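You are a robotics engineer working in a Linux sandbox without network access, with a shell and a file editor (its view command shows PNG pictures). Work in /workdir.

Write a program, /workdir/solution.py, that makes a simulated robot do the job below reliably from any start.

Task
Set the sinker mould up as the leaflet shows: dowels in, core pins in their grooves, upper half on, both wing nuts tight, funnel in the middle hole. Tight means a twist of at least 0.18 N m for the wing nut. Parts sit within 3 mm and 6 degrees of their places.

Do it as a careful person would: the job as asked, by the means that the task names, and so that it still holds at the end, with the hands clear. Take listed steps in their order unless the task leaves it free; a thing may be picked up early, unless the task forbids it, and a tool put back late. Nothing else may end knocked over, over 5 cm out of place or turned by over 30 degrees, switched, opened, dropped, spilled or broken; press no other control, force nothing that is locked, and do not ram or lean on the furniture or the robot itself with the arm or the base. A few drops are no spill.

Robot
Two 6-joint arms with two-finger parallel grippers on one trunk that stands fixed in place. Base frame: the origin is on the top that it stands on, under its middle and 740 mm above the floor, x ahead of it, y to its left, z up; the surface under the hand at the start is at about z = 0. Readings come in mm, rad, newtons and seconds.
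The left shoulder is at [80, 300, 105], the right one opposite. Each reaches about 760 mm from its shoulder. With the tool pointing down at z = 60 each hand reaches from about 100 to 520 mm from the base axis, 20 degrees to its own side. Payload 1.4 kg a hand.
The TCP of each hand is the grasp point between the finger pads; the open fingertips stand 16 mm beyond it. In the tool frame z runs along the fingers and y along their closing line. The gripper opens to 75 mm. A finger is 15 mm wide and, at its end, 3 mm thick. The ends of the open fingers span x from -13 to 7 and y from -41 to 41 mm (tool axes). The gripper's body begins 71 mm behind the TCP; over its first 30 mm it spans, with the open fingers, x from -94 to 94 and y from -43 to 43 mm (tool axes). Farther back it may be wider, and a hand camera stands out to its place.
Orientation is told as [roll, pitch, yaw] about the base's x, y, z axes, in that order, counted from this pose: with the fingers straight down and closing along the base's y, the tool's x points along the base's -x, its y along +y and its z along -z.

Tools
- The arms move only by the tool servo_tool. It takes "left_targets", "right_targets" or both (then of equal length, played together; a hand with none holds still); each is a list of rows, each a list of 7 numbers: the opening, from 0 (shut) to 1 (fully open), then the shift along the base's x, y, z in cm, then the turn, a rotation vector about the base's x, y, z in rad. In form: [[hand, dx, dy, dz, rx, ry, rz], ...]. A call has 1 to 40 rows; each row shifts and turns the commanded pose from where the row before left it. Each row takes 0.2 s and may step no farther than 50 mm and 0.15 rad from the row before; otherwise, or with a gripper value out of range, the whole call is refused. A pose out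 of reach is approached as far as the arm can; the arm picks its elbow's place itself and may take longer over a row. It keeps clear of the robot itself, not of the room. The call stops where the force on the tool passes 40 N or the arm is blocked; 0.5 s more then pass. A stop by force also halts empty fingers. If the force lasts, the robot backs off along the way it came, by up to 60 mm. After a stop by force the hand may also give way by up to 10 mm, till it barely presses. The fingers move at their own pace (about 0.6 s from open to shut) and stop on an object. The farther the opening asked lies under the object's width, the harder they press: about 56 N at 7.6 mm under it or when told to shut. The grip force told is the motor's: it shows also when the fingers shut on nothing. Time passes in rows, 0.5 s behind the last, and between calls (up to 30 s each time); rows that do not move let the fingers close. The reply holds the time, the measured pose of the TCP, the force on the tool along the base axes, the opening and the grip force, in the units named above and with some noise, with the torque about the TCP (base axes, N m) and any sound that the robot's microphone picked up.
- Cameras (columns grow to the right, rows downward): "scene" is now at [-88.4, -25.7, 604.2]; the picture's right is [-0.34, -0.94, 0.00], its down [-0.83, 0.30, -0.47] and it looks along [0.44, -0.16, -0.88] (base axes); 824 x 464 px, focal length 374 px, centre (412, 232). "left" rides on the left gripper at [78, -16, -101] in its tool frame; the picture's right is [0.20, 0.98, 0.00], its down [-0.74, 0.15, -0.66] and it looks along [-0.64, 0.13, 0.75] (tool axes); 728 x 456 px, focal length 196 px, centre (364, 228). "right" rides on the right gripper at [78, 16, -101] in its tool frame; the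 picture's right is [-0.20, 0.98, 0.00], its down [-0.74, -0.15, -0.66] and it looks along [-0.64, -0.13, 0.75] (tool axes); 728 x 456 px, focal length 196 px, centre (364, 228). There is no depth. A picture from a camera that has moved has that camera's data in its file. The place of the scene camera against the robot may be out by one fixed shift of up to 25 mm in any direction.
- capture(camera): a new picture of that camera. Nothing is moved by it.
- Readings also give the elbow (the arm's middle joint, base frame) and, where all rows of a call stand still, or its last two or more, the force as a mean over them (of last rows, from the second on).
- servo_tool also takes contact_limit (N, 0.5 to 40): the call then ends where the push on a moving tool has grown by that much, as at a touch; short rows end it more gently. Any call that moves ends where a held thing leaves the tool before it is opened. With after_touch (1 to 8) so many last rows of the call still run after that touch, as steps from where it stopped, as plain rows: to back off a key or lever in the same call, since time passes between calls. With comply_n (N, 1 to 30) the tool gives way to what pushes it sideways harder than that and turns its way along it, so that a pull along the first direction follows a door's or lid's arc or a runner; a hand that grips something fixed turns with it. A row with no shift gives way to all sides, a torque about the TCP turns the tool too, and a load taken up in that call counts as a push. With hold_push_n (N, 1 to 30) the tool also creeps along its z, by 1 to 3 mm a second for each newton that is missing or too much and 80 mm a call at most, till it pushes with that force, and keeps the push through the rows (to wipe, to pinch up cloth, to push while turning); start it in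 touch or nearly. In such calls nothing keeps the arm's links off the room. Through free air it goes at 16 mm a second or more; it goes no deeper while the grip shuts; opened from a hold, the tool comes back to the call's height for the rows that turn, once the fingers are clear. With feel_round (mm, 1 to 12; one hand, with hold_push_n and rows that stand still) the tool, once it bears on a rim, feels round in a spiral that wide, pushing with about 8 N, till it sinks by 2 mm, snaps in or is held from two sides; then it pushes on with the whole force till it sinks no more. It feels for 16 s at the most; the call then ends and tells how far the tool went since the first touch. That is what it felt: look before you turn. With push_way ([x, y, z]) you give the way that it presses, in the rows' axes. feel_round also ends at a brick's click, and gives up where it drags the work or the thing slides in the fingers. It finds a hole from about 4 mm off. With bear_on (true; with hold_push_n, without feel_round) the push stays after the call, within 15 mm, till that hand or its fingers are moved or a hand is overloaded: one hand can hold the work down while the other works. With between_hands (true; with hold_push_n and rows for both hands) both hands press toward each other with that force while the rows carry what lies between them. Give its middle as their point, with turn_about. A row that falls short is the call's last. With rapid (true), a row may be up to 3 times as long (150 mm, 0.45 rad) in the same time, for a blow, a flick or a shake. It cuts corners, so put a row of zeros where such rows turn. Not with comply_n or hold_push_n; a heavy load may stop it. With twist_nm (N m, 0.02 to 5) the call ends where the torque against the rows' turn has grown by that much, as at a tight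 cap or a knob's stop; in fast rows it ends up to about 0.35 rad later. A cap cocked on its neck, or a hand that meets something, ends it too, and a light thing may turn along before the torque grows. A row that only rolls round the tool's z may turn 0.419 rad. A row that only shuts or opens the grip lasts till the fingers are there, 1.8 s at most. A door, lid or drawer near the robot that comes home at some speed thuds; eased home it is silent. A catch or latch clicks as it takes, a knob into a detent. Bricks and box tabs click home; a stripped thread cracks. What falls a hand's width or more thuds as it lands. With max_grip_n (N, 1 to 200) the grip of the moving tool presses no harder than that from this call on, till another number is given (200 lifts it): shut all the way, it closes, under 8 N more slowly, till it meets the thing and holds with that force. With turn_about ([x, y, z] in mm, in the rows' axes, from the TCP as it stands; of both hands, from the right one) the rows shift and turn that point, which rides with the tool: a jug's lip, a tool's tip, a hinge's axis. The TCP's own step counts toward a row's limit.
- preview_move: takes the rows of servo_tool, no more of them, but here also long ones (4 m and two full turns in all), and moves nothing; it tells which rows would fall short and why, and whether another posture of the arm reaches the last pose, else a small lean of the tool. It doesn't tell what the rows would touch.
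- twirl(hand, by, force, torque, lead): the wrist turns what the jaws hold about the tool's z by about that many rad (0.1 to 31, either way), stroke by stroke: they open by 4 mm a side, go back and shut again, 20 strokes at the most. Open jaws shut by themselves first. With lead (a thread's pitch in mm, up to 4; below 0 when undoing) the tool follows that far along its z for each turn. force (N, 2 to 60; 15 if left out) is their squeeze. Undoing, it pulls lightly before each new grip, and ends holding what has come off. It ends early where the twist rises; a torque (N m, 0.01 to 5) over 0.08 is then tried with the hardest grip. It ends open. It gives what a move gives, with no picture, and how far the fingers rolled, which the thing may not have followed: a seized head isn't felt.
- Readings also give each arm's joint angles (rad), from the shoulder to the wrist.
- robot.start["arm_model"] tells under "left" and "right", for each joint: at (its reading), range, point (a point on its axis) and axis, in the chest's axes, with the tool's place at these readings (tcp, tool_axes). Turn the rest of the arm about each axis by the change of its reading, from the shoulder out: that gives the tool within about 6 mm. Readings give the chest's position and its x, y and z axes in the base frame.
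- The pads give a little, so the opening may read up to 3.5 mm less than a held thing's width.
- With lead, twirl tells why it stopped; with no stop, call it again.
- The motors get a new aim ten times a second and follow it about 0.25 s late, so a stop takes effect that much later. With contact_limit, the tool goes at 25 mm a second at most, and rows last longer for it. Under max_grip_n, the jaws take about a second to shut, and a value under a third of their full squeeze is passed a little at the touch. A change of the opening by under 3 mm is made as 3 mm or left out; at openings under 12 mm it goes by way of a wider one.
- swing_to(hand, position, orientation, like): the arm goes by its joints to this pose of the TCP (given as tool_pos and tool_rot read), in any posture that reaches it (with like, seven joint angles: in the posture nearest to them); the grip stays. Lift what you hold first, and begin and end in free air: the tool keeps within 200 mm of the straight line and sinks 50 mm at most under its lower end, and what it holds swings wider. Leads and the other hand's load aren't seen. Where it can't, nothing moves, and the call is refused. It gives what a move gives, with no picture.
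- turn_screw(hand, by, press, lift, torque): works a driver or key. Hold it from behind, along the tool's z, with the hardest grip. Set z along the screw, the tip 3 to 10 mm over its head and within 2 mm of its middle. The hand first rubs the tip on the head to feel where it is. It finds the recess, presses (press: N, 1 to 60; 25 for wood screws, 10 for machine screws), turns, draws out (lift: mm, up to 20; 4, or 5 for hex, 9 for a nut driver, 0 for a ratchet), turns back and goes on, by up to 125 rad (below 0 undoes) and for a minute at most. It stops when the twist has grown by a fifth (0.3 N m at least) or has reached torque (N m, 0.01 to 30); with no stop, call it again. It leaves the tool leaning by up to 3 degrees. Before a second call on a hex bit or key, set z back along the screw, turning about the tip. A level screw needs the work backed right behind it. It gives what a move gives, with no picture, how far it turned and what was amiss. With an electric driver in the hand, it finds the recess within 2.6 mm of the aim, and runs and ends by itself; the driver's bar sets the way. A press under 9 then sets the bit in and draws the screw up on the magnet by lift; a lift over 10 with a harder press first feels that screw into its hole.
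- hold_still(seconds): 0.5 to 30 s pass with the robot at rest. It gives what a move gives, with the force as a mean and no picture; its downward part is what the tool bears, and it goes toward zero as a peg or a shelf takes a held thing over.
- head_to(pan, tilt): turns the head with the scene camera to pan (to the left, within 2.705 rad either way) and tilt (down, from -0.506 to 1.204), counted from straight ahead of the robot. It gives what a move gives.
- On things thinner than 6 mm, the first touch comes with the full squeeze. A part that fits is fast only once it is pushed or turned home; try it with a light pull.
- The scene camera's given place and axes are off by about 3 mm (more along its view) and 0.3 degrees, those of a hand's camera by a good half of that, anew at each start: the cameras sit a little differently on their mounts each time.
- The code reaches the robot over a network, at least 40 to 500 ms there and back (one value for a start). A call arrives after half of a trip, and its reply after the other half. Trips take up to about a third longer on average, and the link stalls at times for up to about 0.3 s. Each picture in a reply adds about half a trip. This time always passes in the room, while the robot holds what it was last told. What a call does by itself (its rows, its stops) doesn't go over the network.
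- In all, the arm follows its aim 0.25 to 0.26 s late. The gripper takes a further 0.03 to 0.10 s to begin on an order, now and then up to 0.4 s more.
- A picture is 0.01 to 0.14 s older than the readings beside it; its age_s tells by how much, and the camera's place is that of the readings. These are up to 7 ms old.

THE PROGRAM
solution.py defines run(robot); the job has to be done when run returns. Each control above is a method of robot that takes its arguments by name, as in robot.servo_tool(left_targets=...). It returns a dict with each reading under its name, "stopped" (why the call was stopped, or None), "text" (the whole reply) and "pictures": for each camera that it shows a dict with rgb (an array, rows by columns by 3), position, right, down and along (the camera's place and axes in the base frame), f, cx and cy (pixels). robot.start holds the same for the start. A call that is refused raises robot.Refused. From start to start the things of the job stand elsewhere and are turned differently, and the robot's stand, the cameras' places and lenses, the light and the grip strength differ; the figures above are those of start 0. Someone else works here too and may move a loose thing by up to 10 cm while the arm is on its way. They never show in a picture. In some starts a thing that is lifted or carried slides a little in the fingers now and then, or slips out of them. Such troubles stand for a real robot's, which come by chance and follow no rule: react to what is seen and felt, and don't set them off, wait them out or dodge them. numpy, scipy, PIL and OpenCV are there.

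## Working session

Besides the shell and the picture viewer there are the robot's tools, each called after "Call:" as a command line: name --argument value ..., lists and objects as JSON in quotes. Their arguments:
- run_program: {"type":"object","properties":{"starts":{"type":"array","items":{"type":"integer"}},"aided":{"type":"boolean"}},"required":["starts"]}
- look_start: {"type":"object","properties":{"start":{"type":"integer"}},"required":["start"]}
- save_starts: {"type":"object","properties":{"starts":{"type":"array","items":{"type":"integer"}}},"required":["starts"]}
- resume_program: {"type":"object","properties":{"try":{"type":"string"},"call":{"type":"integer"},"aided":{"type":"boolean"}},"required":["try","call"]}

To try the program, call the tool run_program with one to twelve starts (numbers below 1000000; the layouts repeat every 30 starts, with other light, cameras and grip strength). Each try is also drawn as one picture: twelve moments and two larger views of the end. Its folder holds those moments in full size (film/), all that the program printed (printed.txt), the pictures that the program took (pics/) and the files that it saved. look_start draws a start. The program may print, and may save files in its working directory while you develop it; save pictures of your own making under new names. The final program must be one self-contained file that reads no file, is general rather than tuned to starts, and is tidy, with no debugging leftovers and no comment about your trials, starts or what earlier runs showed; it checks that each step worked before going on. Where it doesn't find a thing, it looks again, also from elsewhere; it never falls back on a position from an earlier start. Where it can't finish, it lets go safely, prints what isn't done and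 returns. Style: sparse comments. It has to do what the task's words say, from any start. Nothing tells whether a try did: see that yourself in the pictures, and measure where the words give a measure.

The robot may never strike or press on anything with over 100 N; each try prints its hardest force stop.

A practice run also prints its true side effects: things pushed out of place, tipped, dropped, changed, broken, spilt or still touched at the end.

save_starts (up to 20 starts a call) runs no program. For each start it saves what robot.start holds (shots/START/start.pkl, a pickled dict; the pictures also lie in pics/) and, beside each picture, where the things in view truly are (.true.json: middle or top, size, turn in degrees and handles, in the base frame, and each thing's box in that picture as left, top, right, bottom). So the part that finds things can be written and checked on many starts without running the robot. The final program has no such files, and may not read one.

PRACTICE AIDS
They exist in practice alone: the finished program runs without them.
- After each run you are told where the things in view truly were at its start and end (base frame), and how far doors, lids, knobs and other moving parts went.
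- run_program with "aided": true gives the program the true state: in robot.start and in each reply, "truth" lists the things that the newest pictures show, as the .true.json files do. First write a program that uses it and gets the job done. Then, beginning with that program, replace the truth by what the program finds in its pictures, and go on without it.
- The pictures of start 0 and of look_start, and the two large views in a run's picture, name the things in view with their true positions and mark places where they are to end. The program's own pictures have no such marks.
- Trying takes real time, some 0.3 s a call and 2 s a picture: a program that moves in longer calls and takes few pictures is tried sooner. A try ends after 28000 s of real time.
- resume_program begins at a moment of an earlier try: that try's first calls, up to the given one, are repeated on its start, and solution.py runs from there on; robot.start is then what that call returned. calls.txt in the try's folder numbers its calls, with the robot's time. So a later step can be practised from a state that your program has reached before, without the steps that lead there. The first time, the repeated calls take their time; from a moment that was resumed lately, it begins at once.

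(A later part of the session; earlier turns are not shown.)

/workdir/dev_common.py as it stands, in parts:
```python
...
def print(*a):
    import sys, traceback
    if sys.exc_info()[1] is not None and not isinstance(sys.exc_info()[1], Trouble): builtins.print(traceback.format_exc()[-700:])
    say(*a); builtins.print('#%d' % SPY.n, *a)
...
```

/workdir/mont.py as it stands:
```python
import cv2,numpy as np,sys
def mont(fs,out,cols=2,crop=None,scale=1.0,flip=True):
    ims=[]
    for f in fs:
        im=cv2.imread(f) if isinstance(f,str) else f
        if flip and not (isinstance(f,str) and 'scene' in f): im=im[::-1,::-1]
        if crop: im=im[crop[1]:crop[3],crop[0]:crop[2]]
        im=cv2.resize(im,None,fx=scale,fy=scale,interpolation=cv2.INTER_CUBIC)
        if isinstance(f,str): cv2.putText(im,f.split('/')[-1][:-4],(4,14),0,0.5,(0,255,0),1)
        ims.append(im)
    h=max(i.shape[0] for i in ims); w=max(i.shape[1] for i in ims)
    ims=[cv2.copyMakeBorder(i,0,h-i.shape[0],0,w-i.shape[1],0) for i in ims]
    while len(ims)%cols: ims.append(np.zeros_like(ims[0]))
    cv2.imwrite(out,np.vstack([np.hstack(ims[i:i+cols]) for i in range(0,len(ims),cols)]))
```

```bash
cd /workdir; python3 - <<'EOF'
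import glob,re
from mont import mont
fs=sorted(glob.glob('runs/062_start406/pics/*.png'),key=lambda f:int(f.split('/')[-1].split('_')[0]))
print([f.split('/')[-1].split('_')[0] for f in fs[-70:]])
mont(fs[-63:-28],'o.png',7,(264,150,464,340),1.1)
EOF
```

```text
['773', '779', '785', '792', '798', '804', '811', '817', '838', '860', '869', '871', '874', '880', '882', '884', '887', '896', '905', '916', '921', '944', '948', '950', '952', '959', '961', '963', '965', '970', '981', '990', '1029', '1034', '1036', '1038', '1044', '1046', '1048', '1050', '1055', '1066', '1071', '1115', '1119', '1121', '1123', '1129', '1131', '1133', '1135', '1140', '1145', '1156', '1192', '1196', '1198', '1200', '1206', '1208', '1210', '1212', '1221', '1226', '1237', '1356', '1360', '1362', '1364', '1366']
```

View /workdir/o.png

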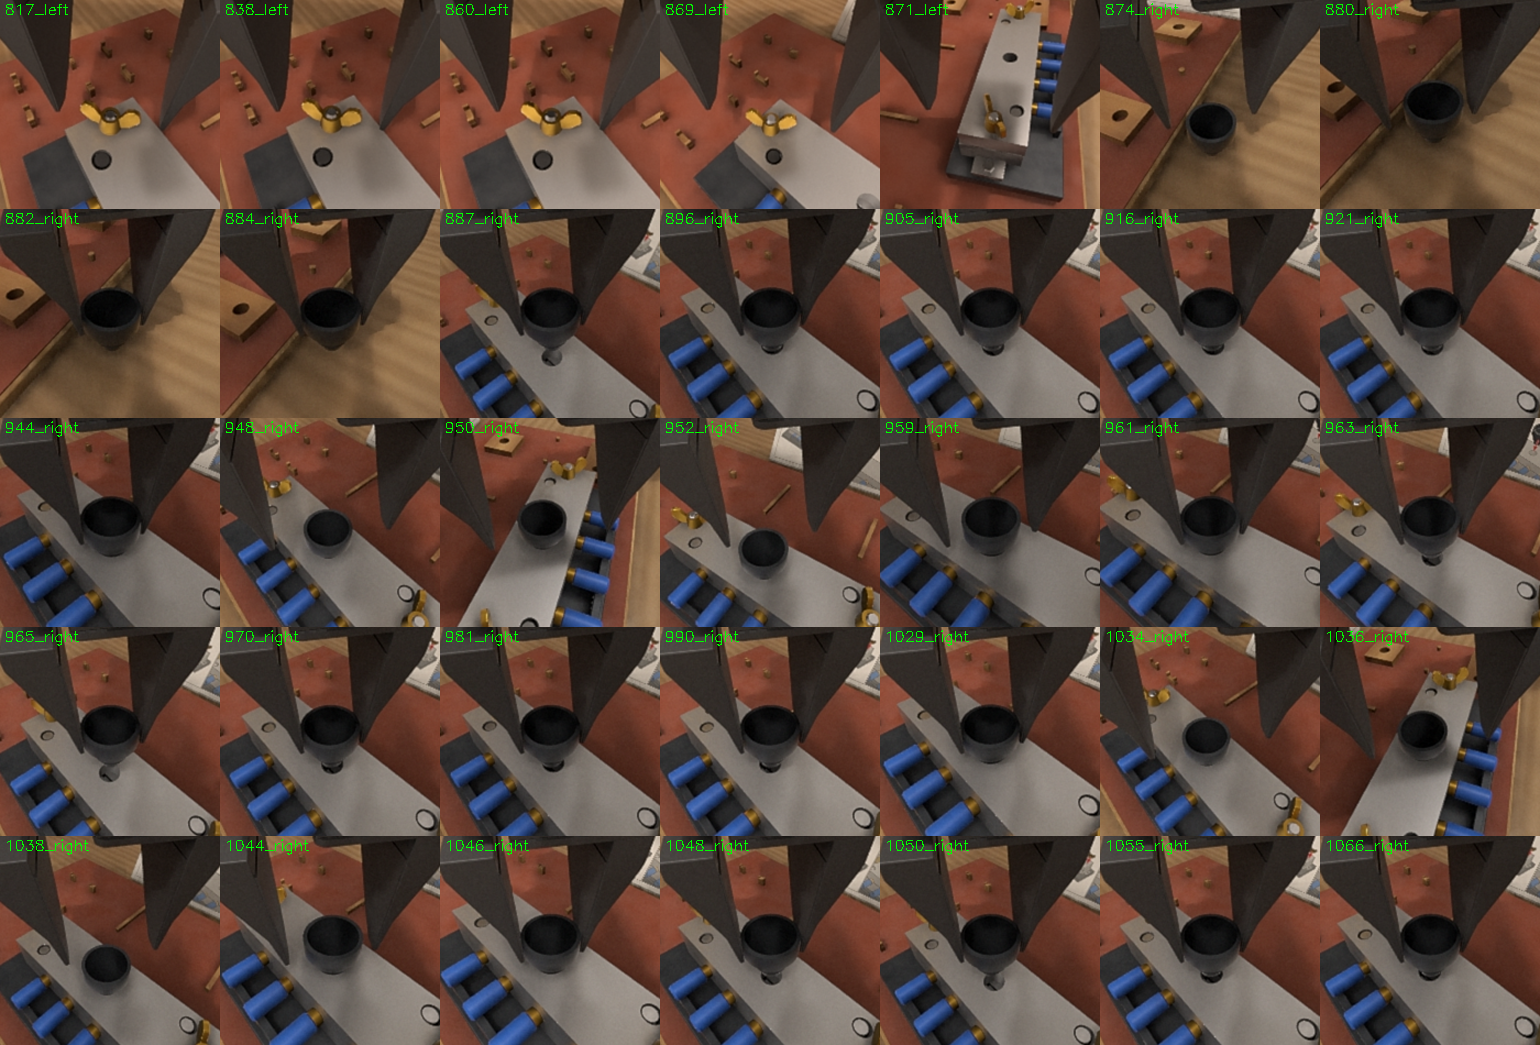

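```bash
cd /workdir; ls; wc -l src/*; ls runs | tail -20
```

```text
G.pkl
G2.pkl
__pycache__
ba0.py
ba1.py
ba2.py
dev_common.py
dev_exp1.py
dev_exp10.py
dev_exp11.py
dev_exp12.py
dev_exp13.py
dev_exp14.py
dev_exp15.py
dev_exp2.py
dev_exp3.py
dev_exp4.py
dev_exp5.py
dev_exp6.py
dev_exp7.py
dev_exp8.py
dev_exp9.py
dev_sab.py
dev_sab2.py
dev_sab3.py
ed.py
em.py
f.sh
final.py
final_v1.py
final_v2.py
final_v3.py
final_v4.py
final_v5.py
fing.py
lib.py
mk.sh
mont.py
o.png
o0.txt
o1.txt
pics
reg.pkl
runs
sh.sh
shots
solution.py
src
src_ctx5
src_ctx6
src_ctx7
src_ctx8
src_ctx9
src_old
src_v2
src_v3
src_v4
src_v5
start0
t_169.py
t_173.py
t_18.py
t_23.py
t_385.py
t_391.py
t_45.py
t_a.py
t_a1.py
t_a2.py
t_a3.py
t_a4.py
t_a5.py
t_b.py
t_c.py
t_c2.py
t_cf.py
t_ch.py
t_cov.py
t_ct.py
t_d.py
t_d2.py
t_e.py
t_esc.py
t_f.py
t_fr.py
t_fr2.py
t_ft.py
t_ft2.py
t_g.py
t_gs.py
t_h.py
t_h2.py
t_kin.py
t_l1.py
t_nf.py
t_ns.py
t_p.py
t_pin.py
t_pl.py
t_pv.py
t_pw.py
t_rb.py
t_reg.py
t_rnd.py
t_rnd2.py
t_s2.py
t_s3.py
t_sc.py
t_scene.py
t_sh.py
t_sl.py
t_sp.py
t_st.py
t_up.py
t_v.py
t_x.py
   162 src/a_kin.py
   218 src/b_view.py
    54 src/c_board.py
   161 src/d_parts.py
   263 src/e_find.py
   243 src/f_hand.py
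   247 src/g_bench.py
   262 src/h_plan.py
   165 src/i_eyes.py
   317 src/j_skill.py
   169 src/k_job.py
  2261 total
061_start397
061_start398
061_start399
061_start400
061_start421
062_start401
062_start402
062_start403
062_start404
062_start405
062_start406
062_start407
063_start1
063_start15
063_start17
063_start21
063_start23
063_start3
063_start405
063_start8
```

```bash
cd /workdir; cat src/k_job.py; cat t_391.py
```

```text
# ---------------------------------------------------------------- the job

STEPS = [(kind, seat) for kind in (DOWEL, PIN, UPPER, NUT, FUNNEL) for seat in SEATS[kind]]
CLOSING = len(SEATS[DOWEL] + SEATS[PIN])
FAULTS = (Trouble, ArithmeticError, LookupError, ValueError, cv2.error)


def seated(part, seat):
    """Whether a part sits at this seat; a wing nut may still be high on its stud."""
    kind, off = part.kind, part.place - seat[:3, 3]
    options = seat @ kind.alike
    if kind is UPPER:
        turn = norm(rotvec(options @ inv(part.T))).min()
    else:
        turn = np.arccos(np.minimum(options[:, :3, 2] @ part.T[:3, 2], 1)).min()
    if seat is UPPER_REST:
        return norm(off) < 10 and turn < 0.1
    if kind is NUT:
        return norm(off[:2]) < 2.5 and off[2] < 12 and turn < 0.2
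    return norm(off * (1, 1, 0.7)) < 2.2 and turn < (0.03 if kind is UPPER else 0.085)


def grooved(part, seat):
    """Whether a pin lies in this seat's groove, though not far enough in."""
    off = part.place - seat[:3, 3]
    return part.kind is PIN and -25 < off[0] < 0 and norm(off[1:] * (1, 0.6)) < 2.2 and part.T[0, 2] > 0.99


class Job:
    def __init__(self, robot):
        self.bench = Bench(robot)
        self.eyes = Eyes(self.bench)
        self.filled = [None] * len(STEPS)

    def first_move(self, part, seat, shunned):
        hands, relief = self.bench.hands, self.bench.relief([part])
        goal = goal_station(hands, part.kind, seat)
        if grooved(part, seat):
            return cheapest(hands, relief, Station(PIN, levelled(PIN, part.T, relief), 0), [(goal, 0)], shunned)
        if part.kind is PIN and self.filled[CLOSING]:
            raise Trouble('a core pin has left its groove in the closed mould')
        if not cramped(hands, part.T):
            return plan(hands, relief, part.T, goal, shunned)
        for hand in hands:
            if not hand.parked:
                self.bench.park(hand)
        move = plan(hands, relief, part.T, goal, shunned)
        if move and move.cost < 20:
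            return move
        closer = plan(hands, self.bench.relief([part], BARE_COLUMN), part.T, goal, shunned)
        return closer if closer and (move is None or closer.cost + 2 < move.cost) else move

    def next_part(self, kind, seat, shunned):
        """A loose part of the kind, freshly looked at, and the first move for it; no move if it is at the seat."""
        bench = self.bench
        if all(part.done for part in bench.every(kind)) and not self.eyes.search(kind):
            raise Gone('the %s cannot be found' % kind.name)
        loose = [part for part in bench.every(kind) if not part.done]
        for part in sorted(loose, key=lambda part: (not part.handled, norm(part.place - seat[:3, 3]))):
            unsure = part.handled or kind is NUT or not part.views
            if unsure and not (self.eyes.examine(part) or part.handled and self.eyes.examine(part)):
                self.eyes.find_again(part)
                raise Lost('the %s was not where it had been' % kind.name)
            if seated(part, seat):
                return part, None
            move = self.first_move(part, seat, shunned)
            if move:
                return part, move
            part.views, part.refusals = [], part.refusals + 1
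        raise NoWay('no grip reaches the %s' % kind.name)

    def fill(self, kind, seat):
        """Bring a part of this kind to the seat, by as many moves as it takes.

        If the upper half does not get on at the first go, it is cleared away and None is given: what lies under it
        has to be checked first.
        """
        shunned, setbacks, moves = [], 0, 0
        while moves < (3 if kind is UPPER else 20):
            carry = None
            try:
                part, move = self.next_part(kind, seat, shunned)
                part.handled = True
                if move and moves and seat is UPPER_SEAT:
                    if abs(part.place[0] - MOULD_X) < 90:
                        self.fill(UPPER, UPPER_REST).done = False
                    return None
                if move:
                    say('PLAN', kind.name, '%.1f' % move.cost, move.hand.side, move.width, show(move.start @ move.grip), '->', show(move.end @ move.grip), move.station.final)
                    carry = Carry(self.eyes, part, move)
                    carry.take()
                    moves += 1
                    carry.put()
                    shunned = []
                    continue
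                if kind is NUT and not part.tight:
                    Tightening(self.eyes, part, seat).run()
                    part.tight = True
                    continue
                if kind is NUT and part.place[2] > seat[2, 3] + 2.5:
                    part.tight = False
                    raise Trouble('the wing nut is stuck above its seat')
                part.done, part.views = True, []
                return part
            except FAULTS as trouble:
                print('Setback: %s.' % trouble)
                setbacks += 1
                if carry:
                    shunned.append(move.start @ move.grip)
                    carry.give_up()
                if setbacks > 18 or isinstance(trouble, Gone):
                    raise
        raise Trouble('the %s does not stay in its place' % kind.name)

    def review(self):
        """Look over what is in place and could still move; what has shifted counts as not done. True if nothing has."""
        views, count, closed = [], self.filled.count(None), self.filled[CLOSING]
        for _ in range(2):
            views += [view for view in [self.eyes.glance(vec(MOULD_X - 15, 0, MOULD_TOP), 90, None, views)] if view]
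        for k, (part, (kind, seat)) in enumerate(zip(self.filled, STEPS)):
            if part and not (closed and kind in (DOWEL, UPPER)):
                part.groove = seat if closed and kind is PIN else None
                part.done = self.eyes.confirm(part, views) or (self.eyes.examine(part) and seated(part, seat))
                if not part.done:
                    self.filled[k], part.tight = None, False
        return self.filled.count(None) == count

    def reopen(self):
        """Take the upper half off again, so that what belongs under it can be put right."""
        self.filled[CLOSING].done, self.filled[CLOSING] = False, None
        for part in self.bench.every(PIN):
            part.groove = None
        self.fill(UPPER, UPPER_REST).done = False

    def run(self):
        self.eyes.survey()
        tries = [0] * len(STEPS)
        while not (all(self.filled) and self.review()):
            k = self.filled.index(None)
            if k < CLOSING and self.filled[CLOSING] and not any(self.filled[CLOSING + 1:]):
                self.reopen()
            elif k not in (CLOSING, CLOSING + 1) or self.review():
                tries[k] += 1
                if tries[k] > 4:
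                    raise Trouble('the %s does not stay in its place' % STEPS[k][0].name)
                self.filled[k] = self.fill(*STEPS[k])

    def finish(self):
        for hand in self.bench.hands:
            try:
                hand.grip(75)
                self.bench.park(hand)
            except Trouble as trouble:
                print('The %s hand is not parked: %s.' % (hand.side, trouble))


def run(robot):
    job = None
    try:
        job = Job(robot)
        job.run()
    except FAULTS as trouble:
        print('Cannot go on: %s.' % trouble)
    if job:
        job.finish()
    left = [kind.name for k, (kind, _) in enumerate(STEPS) if not (job and job.filled[k])]
    print('Not done: %s.' % ', '.join(left) if left else 'The mould is set up.')
from lib import *
import json
d='runs/053_start391/pics/'
base=pose(p=(-290,0,0))
E,BX=board_edges()+mould_edges()+upper_edges().moved(UPPER_SEAT),[s for s,_ in fixtures()]
for n in (391,397,427,433,438,443,477,483,488):
    f=glob.glob(d+'%03d_*.json'%n)[0]
    pic=json.load(open(f));pic['rgb']=cv2.imread(f[:-4]+'png')[:,:,::-1].copy()
    v=View(pic,base@camera_pose(pic))
    cam=pose(Rotation.from_matrix(np.c_[(0.2,0.98,0),(-0.74,0.15,-0.66),(-0.64,0.13,0.75)]).as_matrix(),(78,-16,-101))
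    rd=inv(base)@v.T@inv(cam)
    v.hide_hand(v.T@inv(cam),28)
    g,s,_=search(v,E,BX,18,0.05)
    T=inv(base)@v.T@inv(cam)
    print(n,g,s,'read',rd[:3,3].round(0),'true',T[:3,3].round(0),'tips',apply(T,[(7,15,16),(7,-15,16)]).round(0).tolist())
```

```bash
cd /workdir; cp final_v5.py solution.py; cat src/j_skill.py
```

```text
# ---------------------------------------------------------------- handling one part

ENTRY = {DOWEL: 9, UPPER: 33, FUNNEL: 12}
HOPS = np.vstack([0 * Z, 0 * Z, lathe((2.4, 0), n=6)[[0, 3, 1, 4, 2, 5]], 0 * Z, lathe((4.4, 0), n=10)])
TWIST, PITCH, NUT_OPENING = 0.27, 1.25, 62


def squared(kind, held, width):
    """The pose in the hand that a part takes once the flat pads have closed on it."""
    grips = inv(kind.grips[kind.widths == width][:, None]) @ inv(kind.alike)
    lines = np.unique(grips[..., 1, :].reshape(-1, 4).round(3), axis=0)
    line = lines[(lines[:, :3] @ held[1, :3]).argmax()]
    if kind.round and abs(line[2]) < 0.5:
        line = np.r_[unit(held[1, :3] * (1, 1, 0)), 0]
    turn = swing(held[:3, :3] @ line[:3], Y)
    return pose(turn @ held[:3, :3], vec(held[0, 3], line[3], held[2, 3]))


def yaw_of(T, near):
    return near + wrap(np.arctan2(-T[0, 1], T[1, 1]) - near)


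class Carry:
    """A part on its way in a hand."""

    def __init__(self, eyes, part, move):
        self.eyes, self.bench, self.part, self.move = eyes, eyes.bench, part, move
        self.hand, self.kind, self.held = move.hand, move.station.kind, None

    @property
    def T(self):
        return self.hand.T @ self.held

    def holding(self):
        return self.held is not None and self.hand.gap > max(self.gap - 4, 0.4 * self.gap)

    def look(self):
        if not self.holding():
            raise Lost('the %s slipped out of the fingers' % self.kind.name)
        view = self.bench.look(self.hand, [apply(self.held, piece) for piece in self.kind.pieces], True)
        mark(self)
        return view

    def play(self, T, most=9):
        """The widest opening of the fingers that has room at this pose."""
        relief = self.bench.relief([self.part], BARE_COLUMN)
        for play in range(most, 3, -1):
            gap = min(self.move.width + 2 * play, 75)
            if relief.headroom(np.array([T, backed(T, 15)]), hand_cloud(gap), [4]).min() > 0.8:
                return gap
        return self.move.width + 2 * PLAY

    def close_in(self):
        """Bring the open fingers round the part and check by eye that it lies between them. Gives its pose."""
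        bench, hand, part, move = self.bench, self.hand, self.part, self.move
        relief = bench.relief([part], BARE_COLUMN)
        grip = inv(levelled(self.kind, part.T, relief)) @ move.start @ move.grip
        low = self.kind in (NUT, DOWEL) and abs(part.T[2, 2]) < 0.7
        hand.opening = self.play(move.start @ move.grip, 5 if low else 9) / 75
        bench.travel(hand, backed(move.start @ move.grip))
        view = bench.look(hand)
        self.eyes.refresh(part, view)
        flat = levelled(self.kind, part.T, relief)
        target = flat @ grip
        if low and self.kind is NUT:
            roll = 0.6 * gap_to(flat, part.T)[3:]
            target = nudged(flat, np.r_[20 * norm(roll) * Z - 1.7 * flat[:3, 2], roll]) @ grip
        shift = self.eyes.apparent(part, view)
        hand.straight(backed(shifted(target, shift), 22))
        for _ in range(3):
            hand.glide(shifted(target, shift), target[:3, 2], 15, 1.5, 1)
            room = relief.headroom(shifted(hand.T, -shift)[None], hand_cloud(hand.gap), [0])[0, 0]
            lower = np.clip(room, 0, 4.5) * low
            if lower:
                hand.sink(lower + (4 if self.kind is NUT else 1.5))
            shift = self.eyes.apparent(part, bench.look(hand))
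            miss = apply(inv(shifted(target, shift - lower / 2 * Z)), hand.T[:3, 3])
            say('#%d' % SPY.n, 'at grip %.1f' % room, 'miss', miss.round(1), 'shift', shift.round(1), 'roll %.0f' % np.degrees(np.arcsin(part.T[2, 0])))
            if abs(miss[1]) < (1.1 if low else 2) and norm(miss) < 3.5 or norm(miss) > 12:
                break
        if norm(miss) > 6 or low and abs(miss[1]) > 2.8:
            raise Missed('the hand does not get to the %s' % self.kind.name)
        return shifted(flat, shift)

    def take(self):
        hand, part, move = self.hand, self.part, self.move
        T = self.close_in()
        before = hand.T
        hand.grip(0, self.kind.force)
        state('shut %d' % move.width, hand, before)
        if abs(hand.gap + 1.5 - move.width) > 3 if self.kind is part.kind else hand.gap < 0.8:
            raise Missed('the fingers closed to %.0f mm on the %s' % (hand.gap, self.kind.name))
        self.held, self.gap = squared(self.kind, inv(hand.T) @ T, move.width), hand.gap
        self.origin = self.T
        self.look()
        part.T = None
        hand.straight(shifted(hand.T, move.lift * Z))
        if self.T[2, 3] - self.origin[2, 3] < 5 < move.lift and cramped(self.bench.hands, hand.T):
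            hand.withdraw(BACK_OFF)
        self.look()
        note('lifted', part, 0, self.T, self.held[:3, 3])

    def bring(self, T):
        self.bench.travel(self.hand, T @ inv(self.held), load=[apply(self.held, self.kind.cloud)])
        self.look()
        note('brought', self.part, 0, self.T)

    def aligned(self, end):
        """Of the poses that look the same as this one, the one that keeps the hand nearest to the planned pose."""
        options = end @ self.kind.alike
        return options[norm((options @ inv(self.held) - end @ self.move.grip)[:, :3, :3].reshape(-1, 9)).argmin()]

    def aim(self, T):
        """Come down to T, look, and come down again if that shows the part to be off."""
        for _ in range(2):
            self.hand.glide(T @ inv(self.held), -Z)
            self.look()
            note('hover', self.part, 0, self.T, (self.T - T)[:3, 3].round(1))
            if norm((self.T - T)[:2, 3]) < 0.95:
                return
        self.hand.glide(T @ inv(self.held), -Z)

    def insert(self, end, entry, least=4.5):
        """Lower the part to its end pose; entry is how far above that it meets the rim. If it does, try beside."""
        hand = self.hand
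        for k, offset in enumerate(HOPS):
            hover = shifted(end, offset + (entry + 3) * Z)
            self.aim(hover) if k < 2 else hand.glide(hover @ inv(self.held), -Z)
            hand.sink(self.T[2, 3] - end[2, 3] - max(entry - 9, 0))
            state('sunk' + ' AGAIN' * bool(k), hand, end @ inv(self.held))
            if not self.holding():
                raise Lost('the %s slipped out of the fingers' % self.kind.name)
            left = self.T[2, 3] - end[2, 3]
            if self.kind is DOWEL and entry + 4 < left < entry + 12:
                # Meeting the rim this early, it has slid down in the fingers.
                self.held = inv(hand.T) @ shifted(self.T, (entry + 1 - left) * Z)
            if left < entry - least:
                if entry > 9:
                    hand.sink(entry - 9)
                self.look()
                note('in', self.part, 0, self.T)
                return
            hand.sink(-14)
        raise Trouble('the %s does not go in' % self.kind.name)

    def lay(self, end):
        self.hand.glide(shifted(end, 5 * Z) @ inv(self.held), -Z)
        self.hand.sink(self.T[2, 3] - end[2, 3] + 1)
        state('laid', self.hand, end @ inv(self.held))
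        self.look()
        note('laid', self.part, 0, self.T)

    def slide_home(self, x):
        """Push a pin along its groove till the ferrule nears the mould."""
        for _ in range(4):
            left = x - self.T[0, 3]
            if left > 0:
                self.hand.straight(shifted(self.hand.T, max(min(left + 1.2, 3), left - 1) * X), 1.5)
                note('pushed', self.part, 0, self.T, self.hand.force)

    def start_thread(self, point):
        """Set the nut on its stud and give it the first half turn."""
        middle = free_yaws(self.hand, point).mean()

        def nut(yaw, z):
            R = hand_pose((0, 0, 0), yaw)[:3, :3] @ self.held[:3, :3]
            return pose(swing(R[:, 2], Z) @ R, (*point[:2], z))

        self.bring(nut(middle + np.pi / 2, point[2] + 16))
        self.insert(nut(middle + np.pi / 2, point[2] - 9), 9, 3.5)
        z = self.T[2, 3]
        self.hand.through([nut(yaw, z) @ inv(self.held) for yaw in middle + degrees(83, -90, -7.5)], twist_nm=0.2)
        state('turned', self.hand)

    def put(self):
        kind, final, end = self.kind, self.move.station.final, self.aligned(self.move.end)
        if final and kind is NUT:
            self.start_thread(end[:3, 3])
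        elif final and kind in ENTRY:
            self.bring(shifted(end, (ENTRY[kind] + 16) * Z))
            self.insert(end, ENTRY[kind])
        else:
            if self.move.lift:
                self.bring(shifted(end, 16 * Z))
                self.lay(end)
            if final:
                self.slide_home(self.move.station.rest[0, 3] + 1.4)
        self.release()

    def release(self):
        hand = self.hand
        self.part.T, self.held = self.T, None
        hand.grip(max(self.play(hand.T), hand.gap + 4))
        hand.withdraw(BACK_OFF)

    def put_back(self):
        """Set the part down where it came from or on a free spot, or else right here."""
        hand, relief = self.hand, self.bench.relief()
        hand.sink(-25)
        ends = np.array([self.origin] + [grounded(self.kind, pose(R, spot), relief)
                                         for R in about(Z, circle(12)) @ self.origin[:3, :3]
                                         for spot in free_spots([hand], relief, self.kind, 4)])
        costs = stance_costs(hand, ends @ inv(self.held), self.move.width, 20, relief) + np.sign(np.arange(len(ends)))
        for k in np.argsort(costs)[:min(np.isfinite(costs).sum(), 5)]:
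            try:
                self.bring(shifted(ends[k], 16 * Z))
            except NoWay:
                continue
            return self.lay(ends[k])
        room = relief.headroom(hand.T[None], np.vstack([hand_cloud(hand.gap), apply(self.held, self.kind.cloud)]), [2])
        return hand.sink(max(room[0, 0], 0))

    def give_up(self):
        """Put down what is still held, let go and draw the hand back."""
        if self.holding() and self.move.lift:
            self.part.T = None
            try:
                self.put_back()
            except Trouble as trouble:
                print('Setback: %s.' % trouble)
        if self.held is not None:
            self.release()
        else:
            self.hand.grip(max(self.play(self.hand.T), self.hand.gap + 4))
            self.hand.withdraw(25)


class Tightening:
    """Runs a wing nut down its stud by half turns, holding it at the wing tips."""

    def __init__(self, eyes, part, seat):
        self.eyes, self.bench, self.part, self.seat = eyes, eyes.bench, part, seat[:3, 3]
        self.hand = min(turners(self.bench.hands, self.seat), key=lambda hand: norm(hand.foot() - self.seat))
        self.middle, self.drag = free_yaws(self.hand, self.seat).mean(), None

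    def over(self, yaw, rise=0.0):
        return hand_pose((*self.seat[:2], self.part.place[2] + 11 + rise), yaw)

    def wings(self):
        """The yaw at which the pads meet the wing tips, with a long stroke ahead and the wings leading a little."""
        yaw = np.arctan2(self.part.T[1, 0], self.part.T[0, 0]) + np.pi / 2 + 0.07
        return self.middle + 0.4 + wrap(yaw - self.middle - 0.4, np.pi)

    def yaw(self):
        return yaw_of(self.hand.T, self.middle)

    def arc(self, yaw, rise=0.0):
        return [self.over(a, rise) for a in np.linspace(self.yaw(), yaw, int(abs(yaw - self.yaw()) / 0.125) + 2)]

    def turn_to(self, yaw, **options):
        """Turn with the nut. The stud holds the hand in place, so correcting its place would only strain the arm."""
        start, *poses = self.arc(yaw)
        self.hand.through(poses, start, **options)

    def take_hold(self):
        hand, part = self.hand, self.part
        hand.through(self.arc(self.wings(), 9))
        views = self.eyes.clear_views(part, [self.bench.look(hand)])
        T = fit(views, NUT, part.T, THREADED)
        if agreement(views, NUT, T) < 0.65:
            T = max((fit(views, NUT, part.T @ pose(about(Z, yaw)), THREADED) for yaw in degrees(0, 165, 15)),
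                    key=lambda T: agreement(views, NUT, T))
        note('stroke', part, agreement(views, NUT, T), T, np.degrees(gap_to(part.T, T)[5]).round(1))
        if agreement(views, NUT, T) < 0.45:
            raise Lost('the wing nut is not as expected on its stud')
        part.T = pose(swing(T[:3, 2], Z) @ T[:3, :3], (*self.seat[:2], max(T[2, 3], self.seat[2])))
        for _ in range(3):
            hand.through(self.arc(self.wings(), 9)[1:-1] + [self.over(self.wings())])
            miss = (hand.T - self.over(0))[:3, 3]
            say('hold', miss.round(1))
            if norm(miss[:2]) < 3 and abs(miss[2]) < 3:
                break
        hand.grip(0, 200)
        if abs(hand.gap - 37.7) > 2.5:
            raise Missed('the fingers closed to %.0f mm on the wing nut' % hand.gap)

    def stroke(self):
        """Turn as far as the wrist goes. True once the nut is tight. The arm's drag is measured while it runs free."""
        hand, end, start = self.hand, self.middle - np.pi / 2, self.yaw()
        height, readings, twists = self.part.place[2] - self.seat[2], [], [0.0, 0.0]
        measuring = self.drag is None and height > 3
        if height > 1.5 and not measuring:
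            self.turn_to(end, twist_nm=0.15)
        while len(readings) < 40 and self.yaw() > end + 0.12 and hand.gap > 33:
            self.turn_to(max(self.yaw() - (0.2 if twists[-1] < 0.08 else 0.08), end), rest=2)
            readings.append((self.yaw(), hand.torque[2]))
            twists.append(hand.torque[2] - (0.08 if self.drag is None else np.polyval(self.drag, self.yaw())))
            if min(twists[-1], twists[-2] + 0.05) > TWIST:
                break
        if readings: say('twists', np.array([t for _, t in readings]), hand.gap, hand.force)
        tight = max(min(b, a + 0.05) for a, b in zip(twists, twists[1:])) > TWIST - 0.05 * (hand.gap <= 33)
        if measuring and len(readings) > 8 and not tight:
            self.drag = np.polyfit(*zip(*readings), 2)
        turned = start - self.yaw()
        state('stroke end', hand, self.over(self.yaw()))
        self.part.T = nudged(self.part.T, np.r_[-PITCH * turned / (2 * np.pi) * Z, -turned * Z])
        hand.grip(NUT_OPENING)
        state('opened', hand, self.over(self.yaw()))
        return tight

    def run(self):
        hand = self.hand
        hand.opening = NUT_OPENING / 75
        self.bench.travel(hand, backed(self.over(self.wings())))
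        self.eyes.refresh(self.part, self.bench.look(hand))
        try:
            for _ in range(24):
                self.take_hold()
                if self.stroke():
                    return
            raise Trouble('the wing nut does not get tight')
        finally:
            if hand.gap < 50:
                hand.grip(NUT_OPENING)
            hand.withdraw(BACK_OFF)
```

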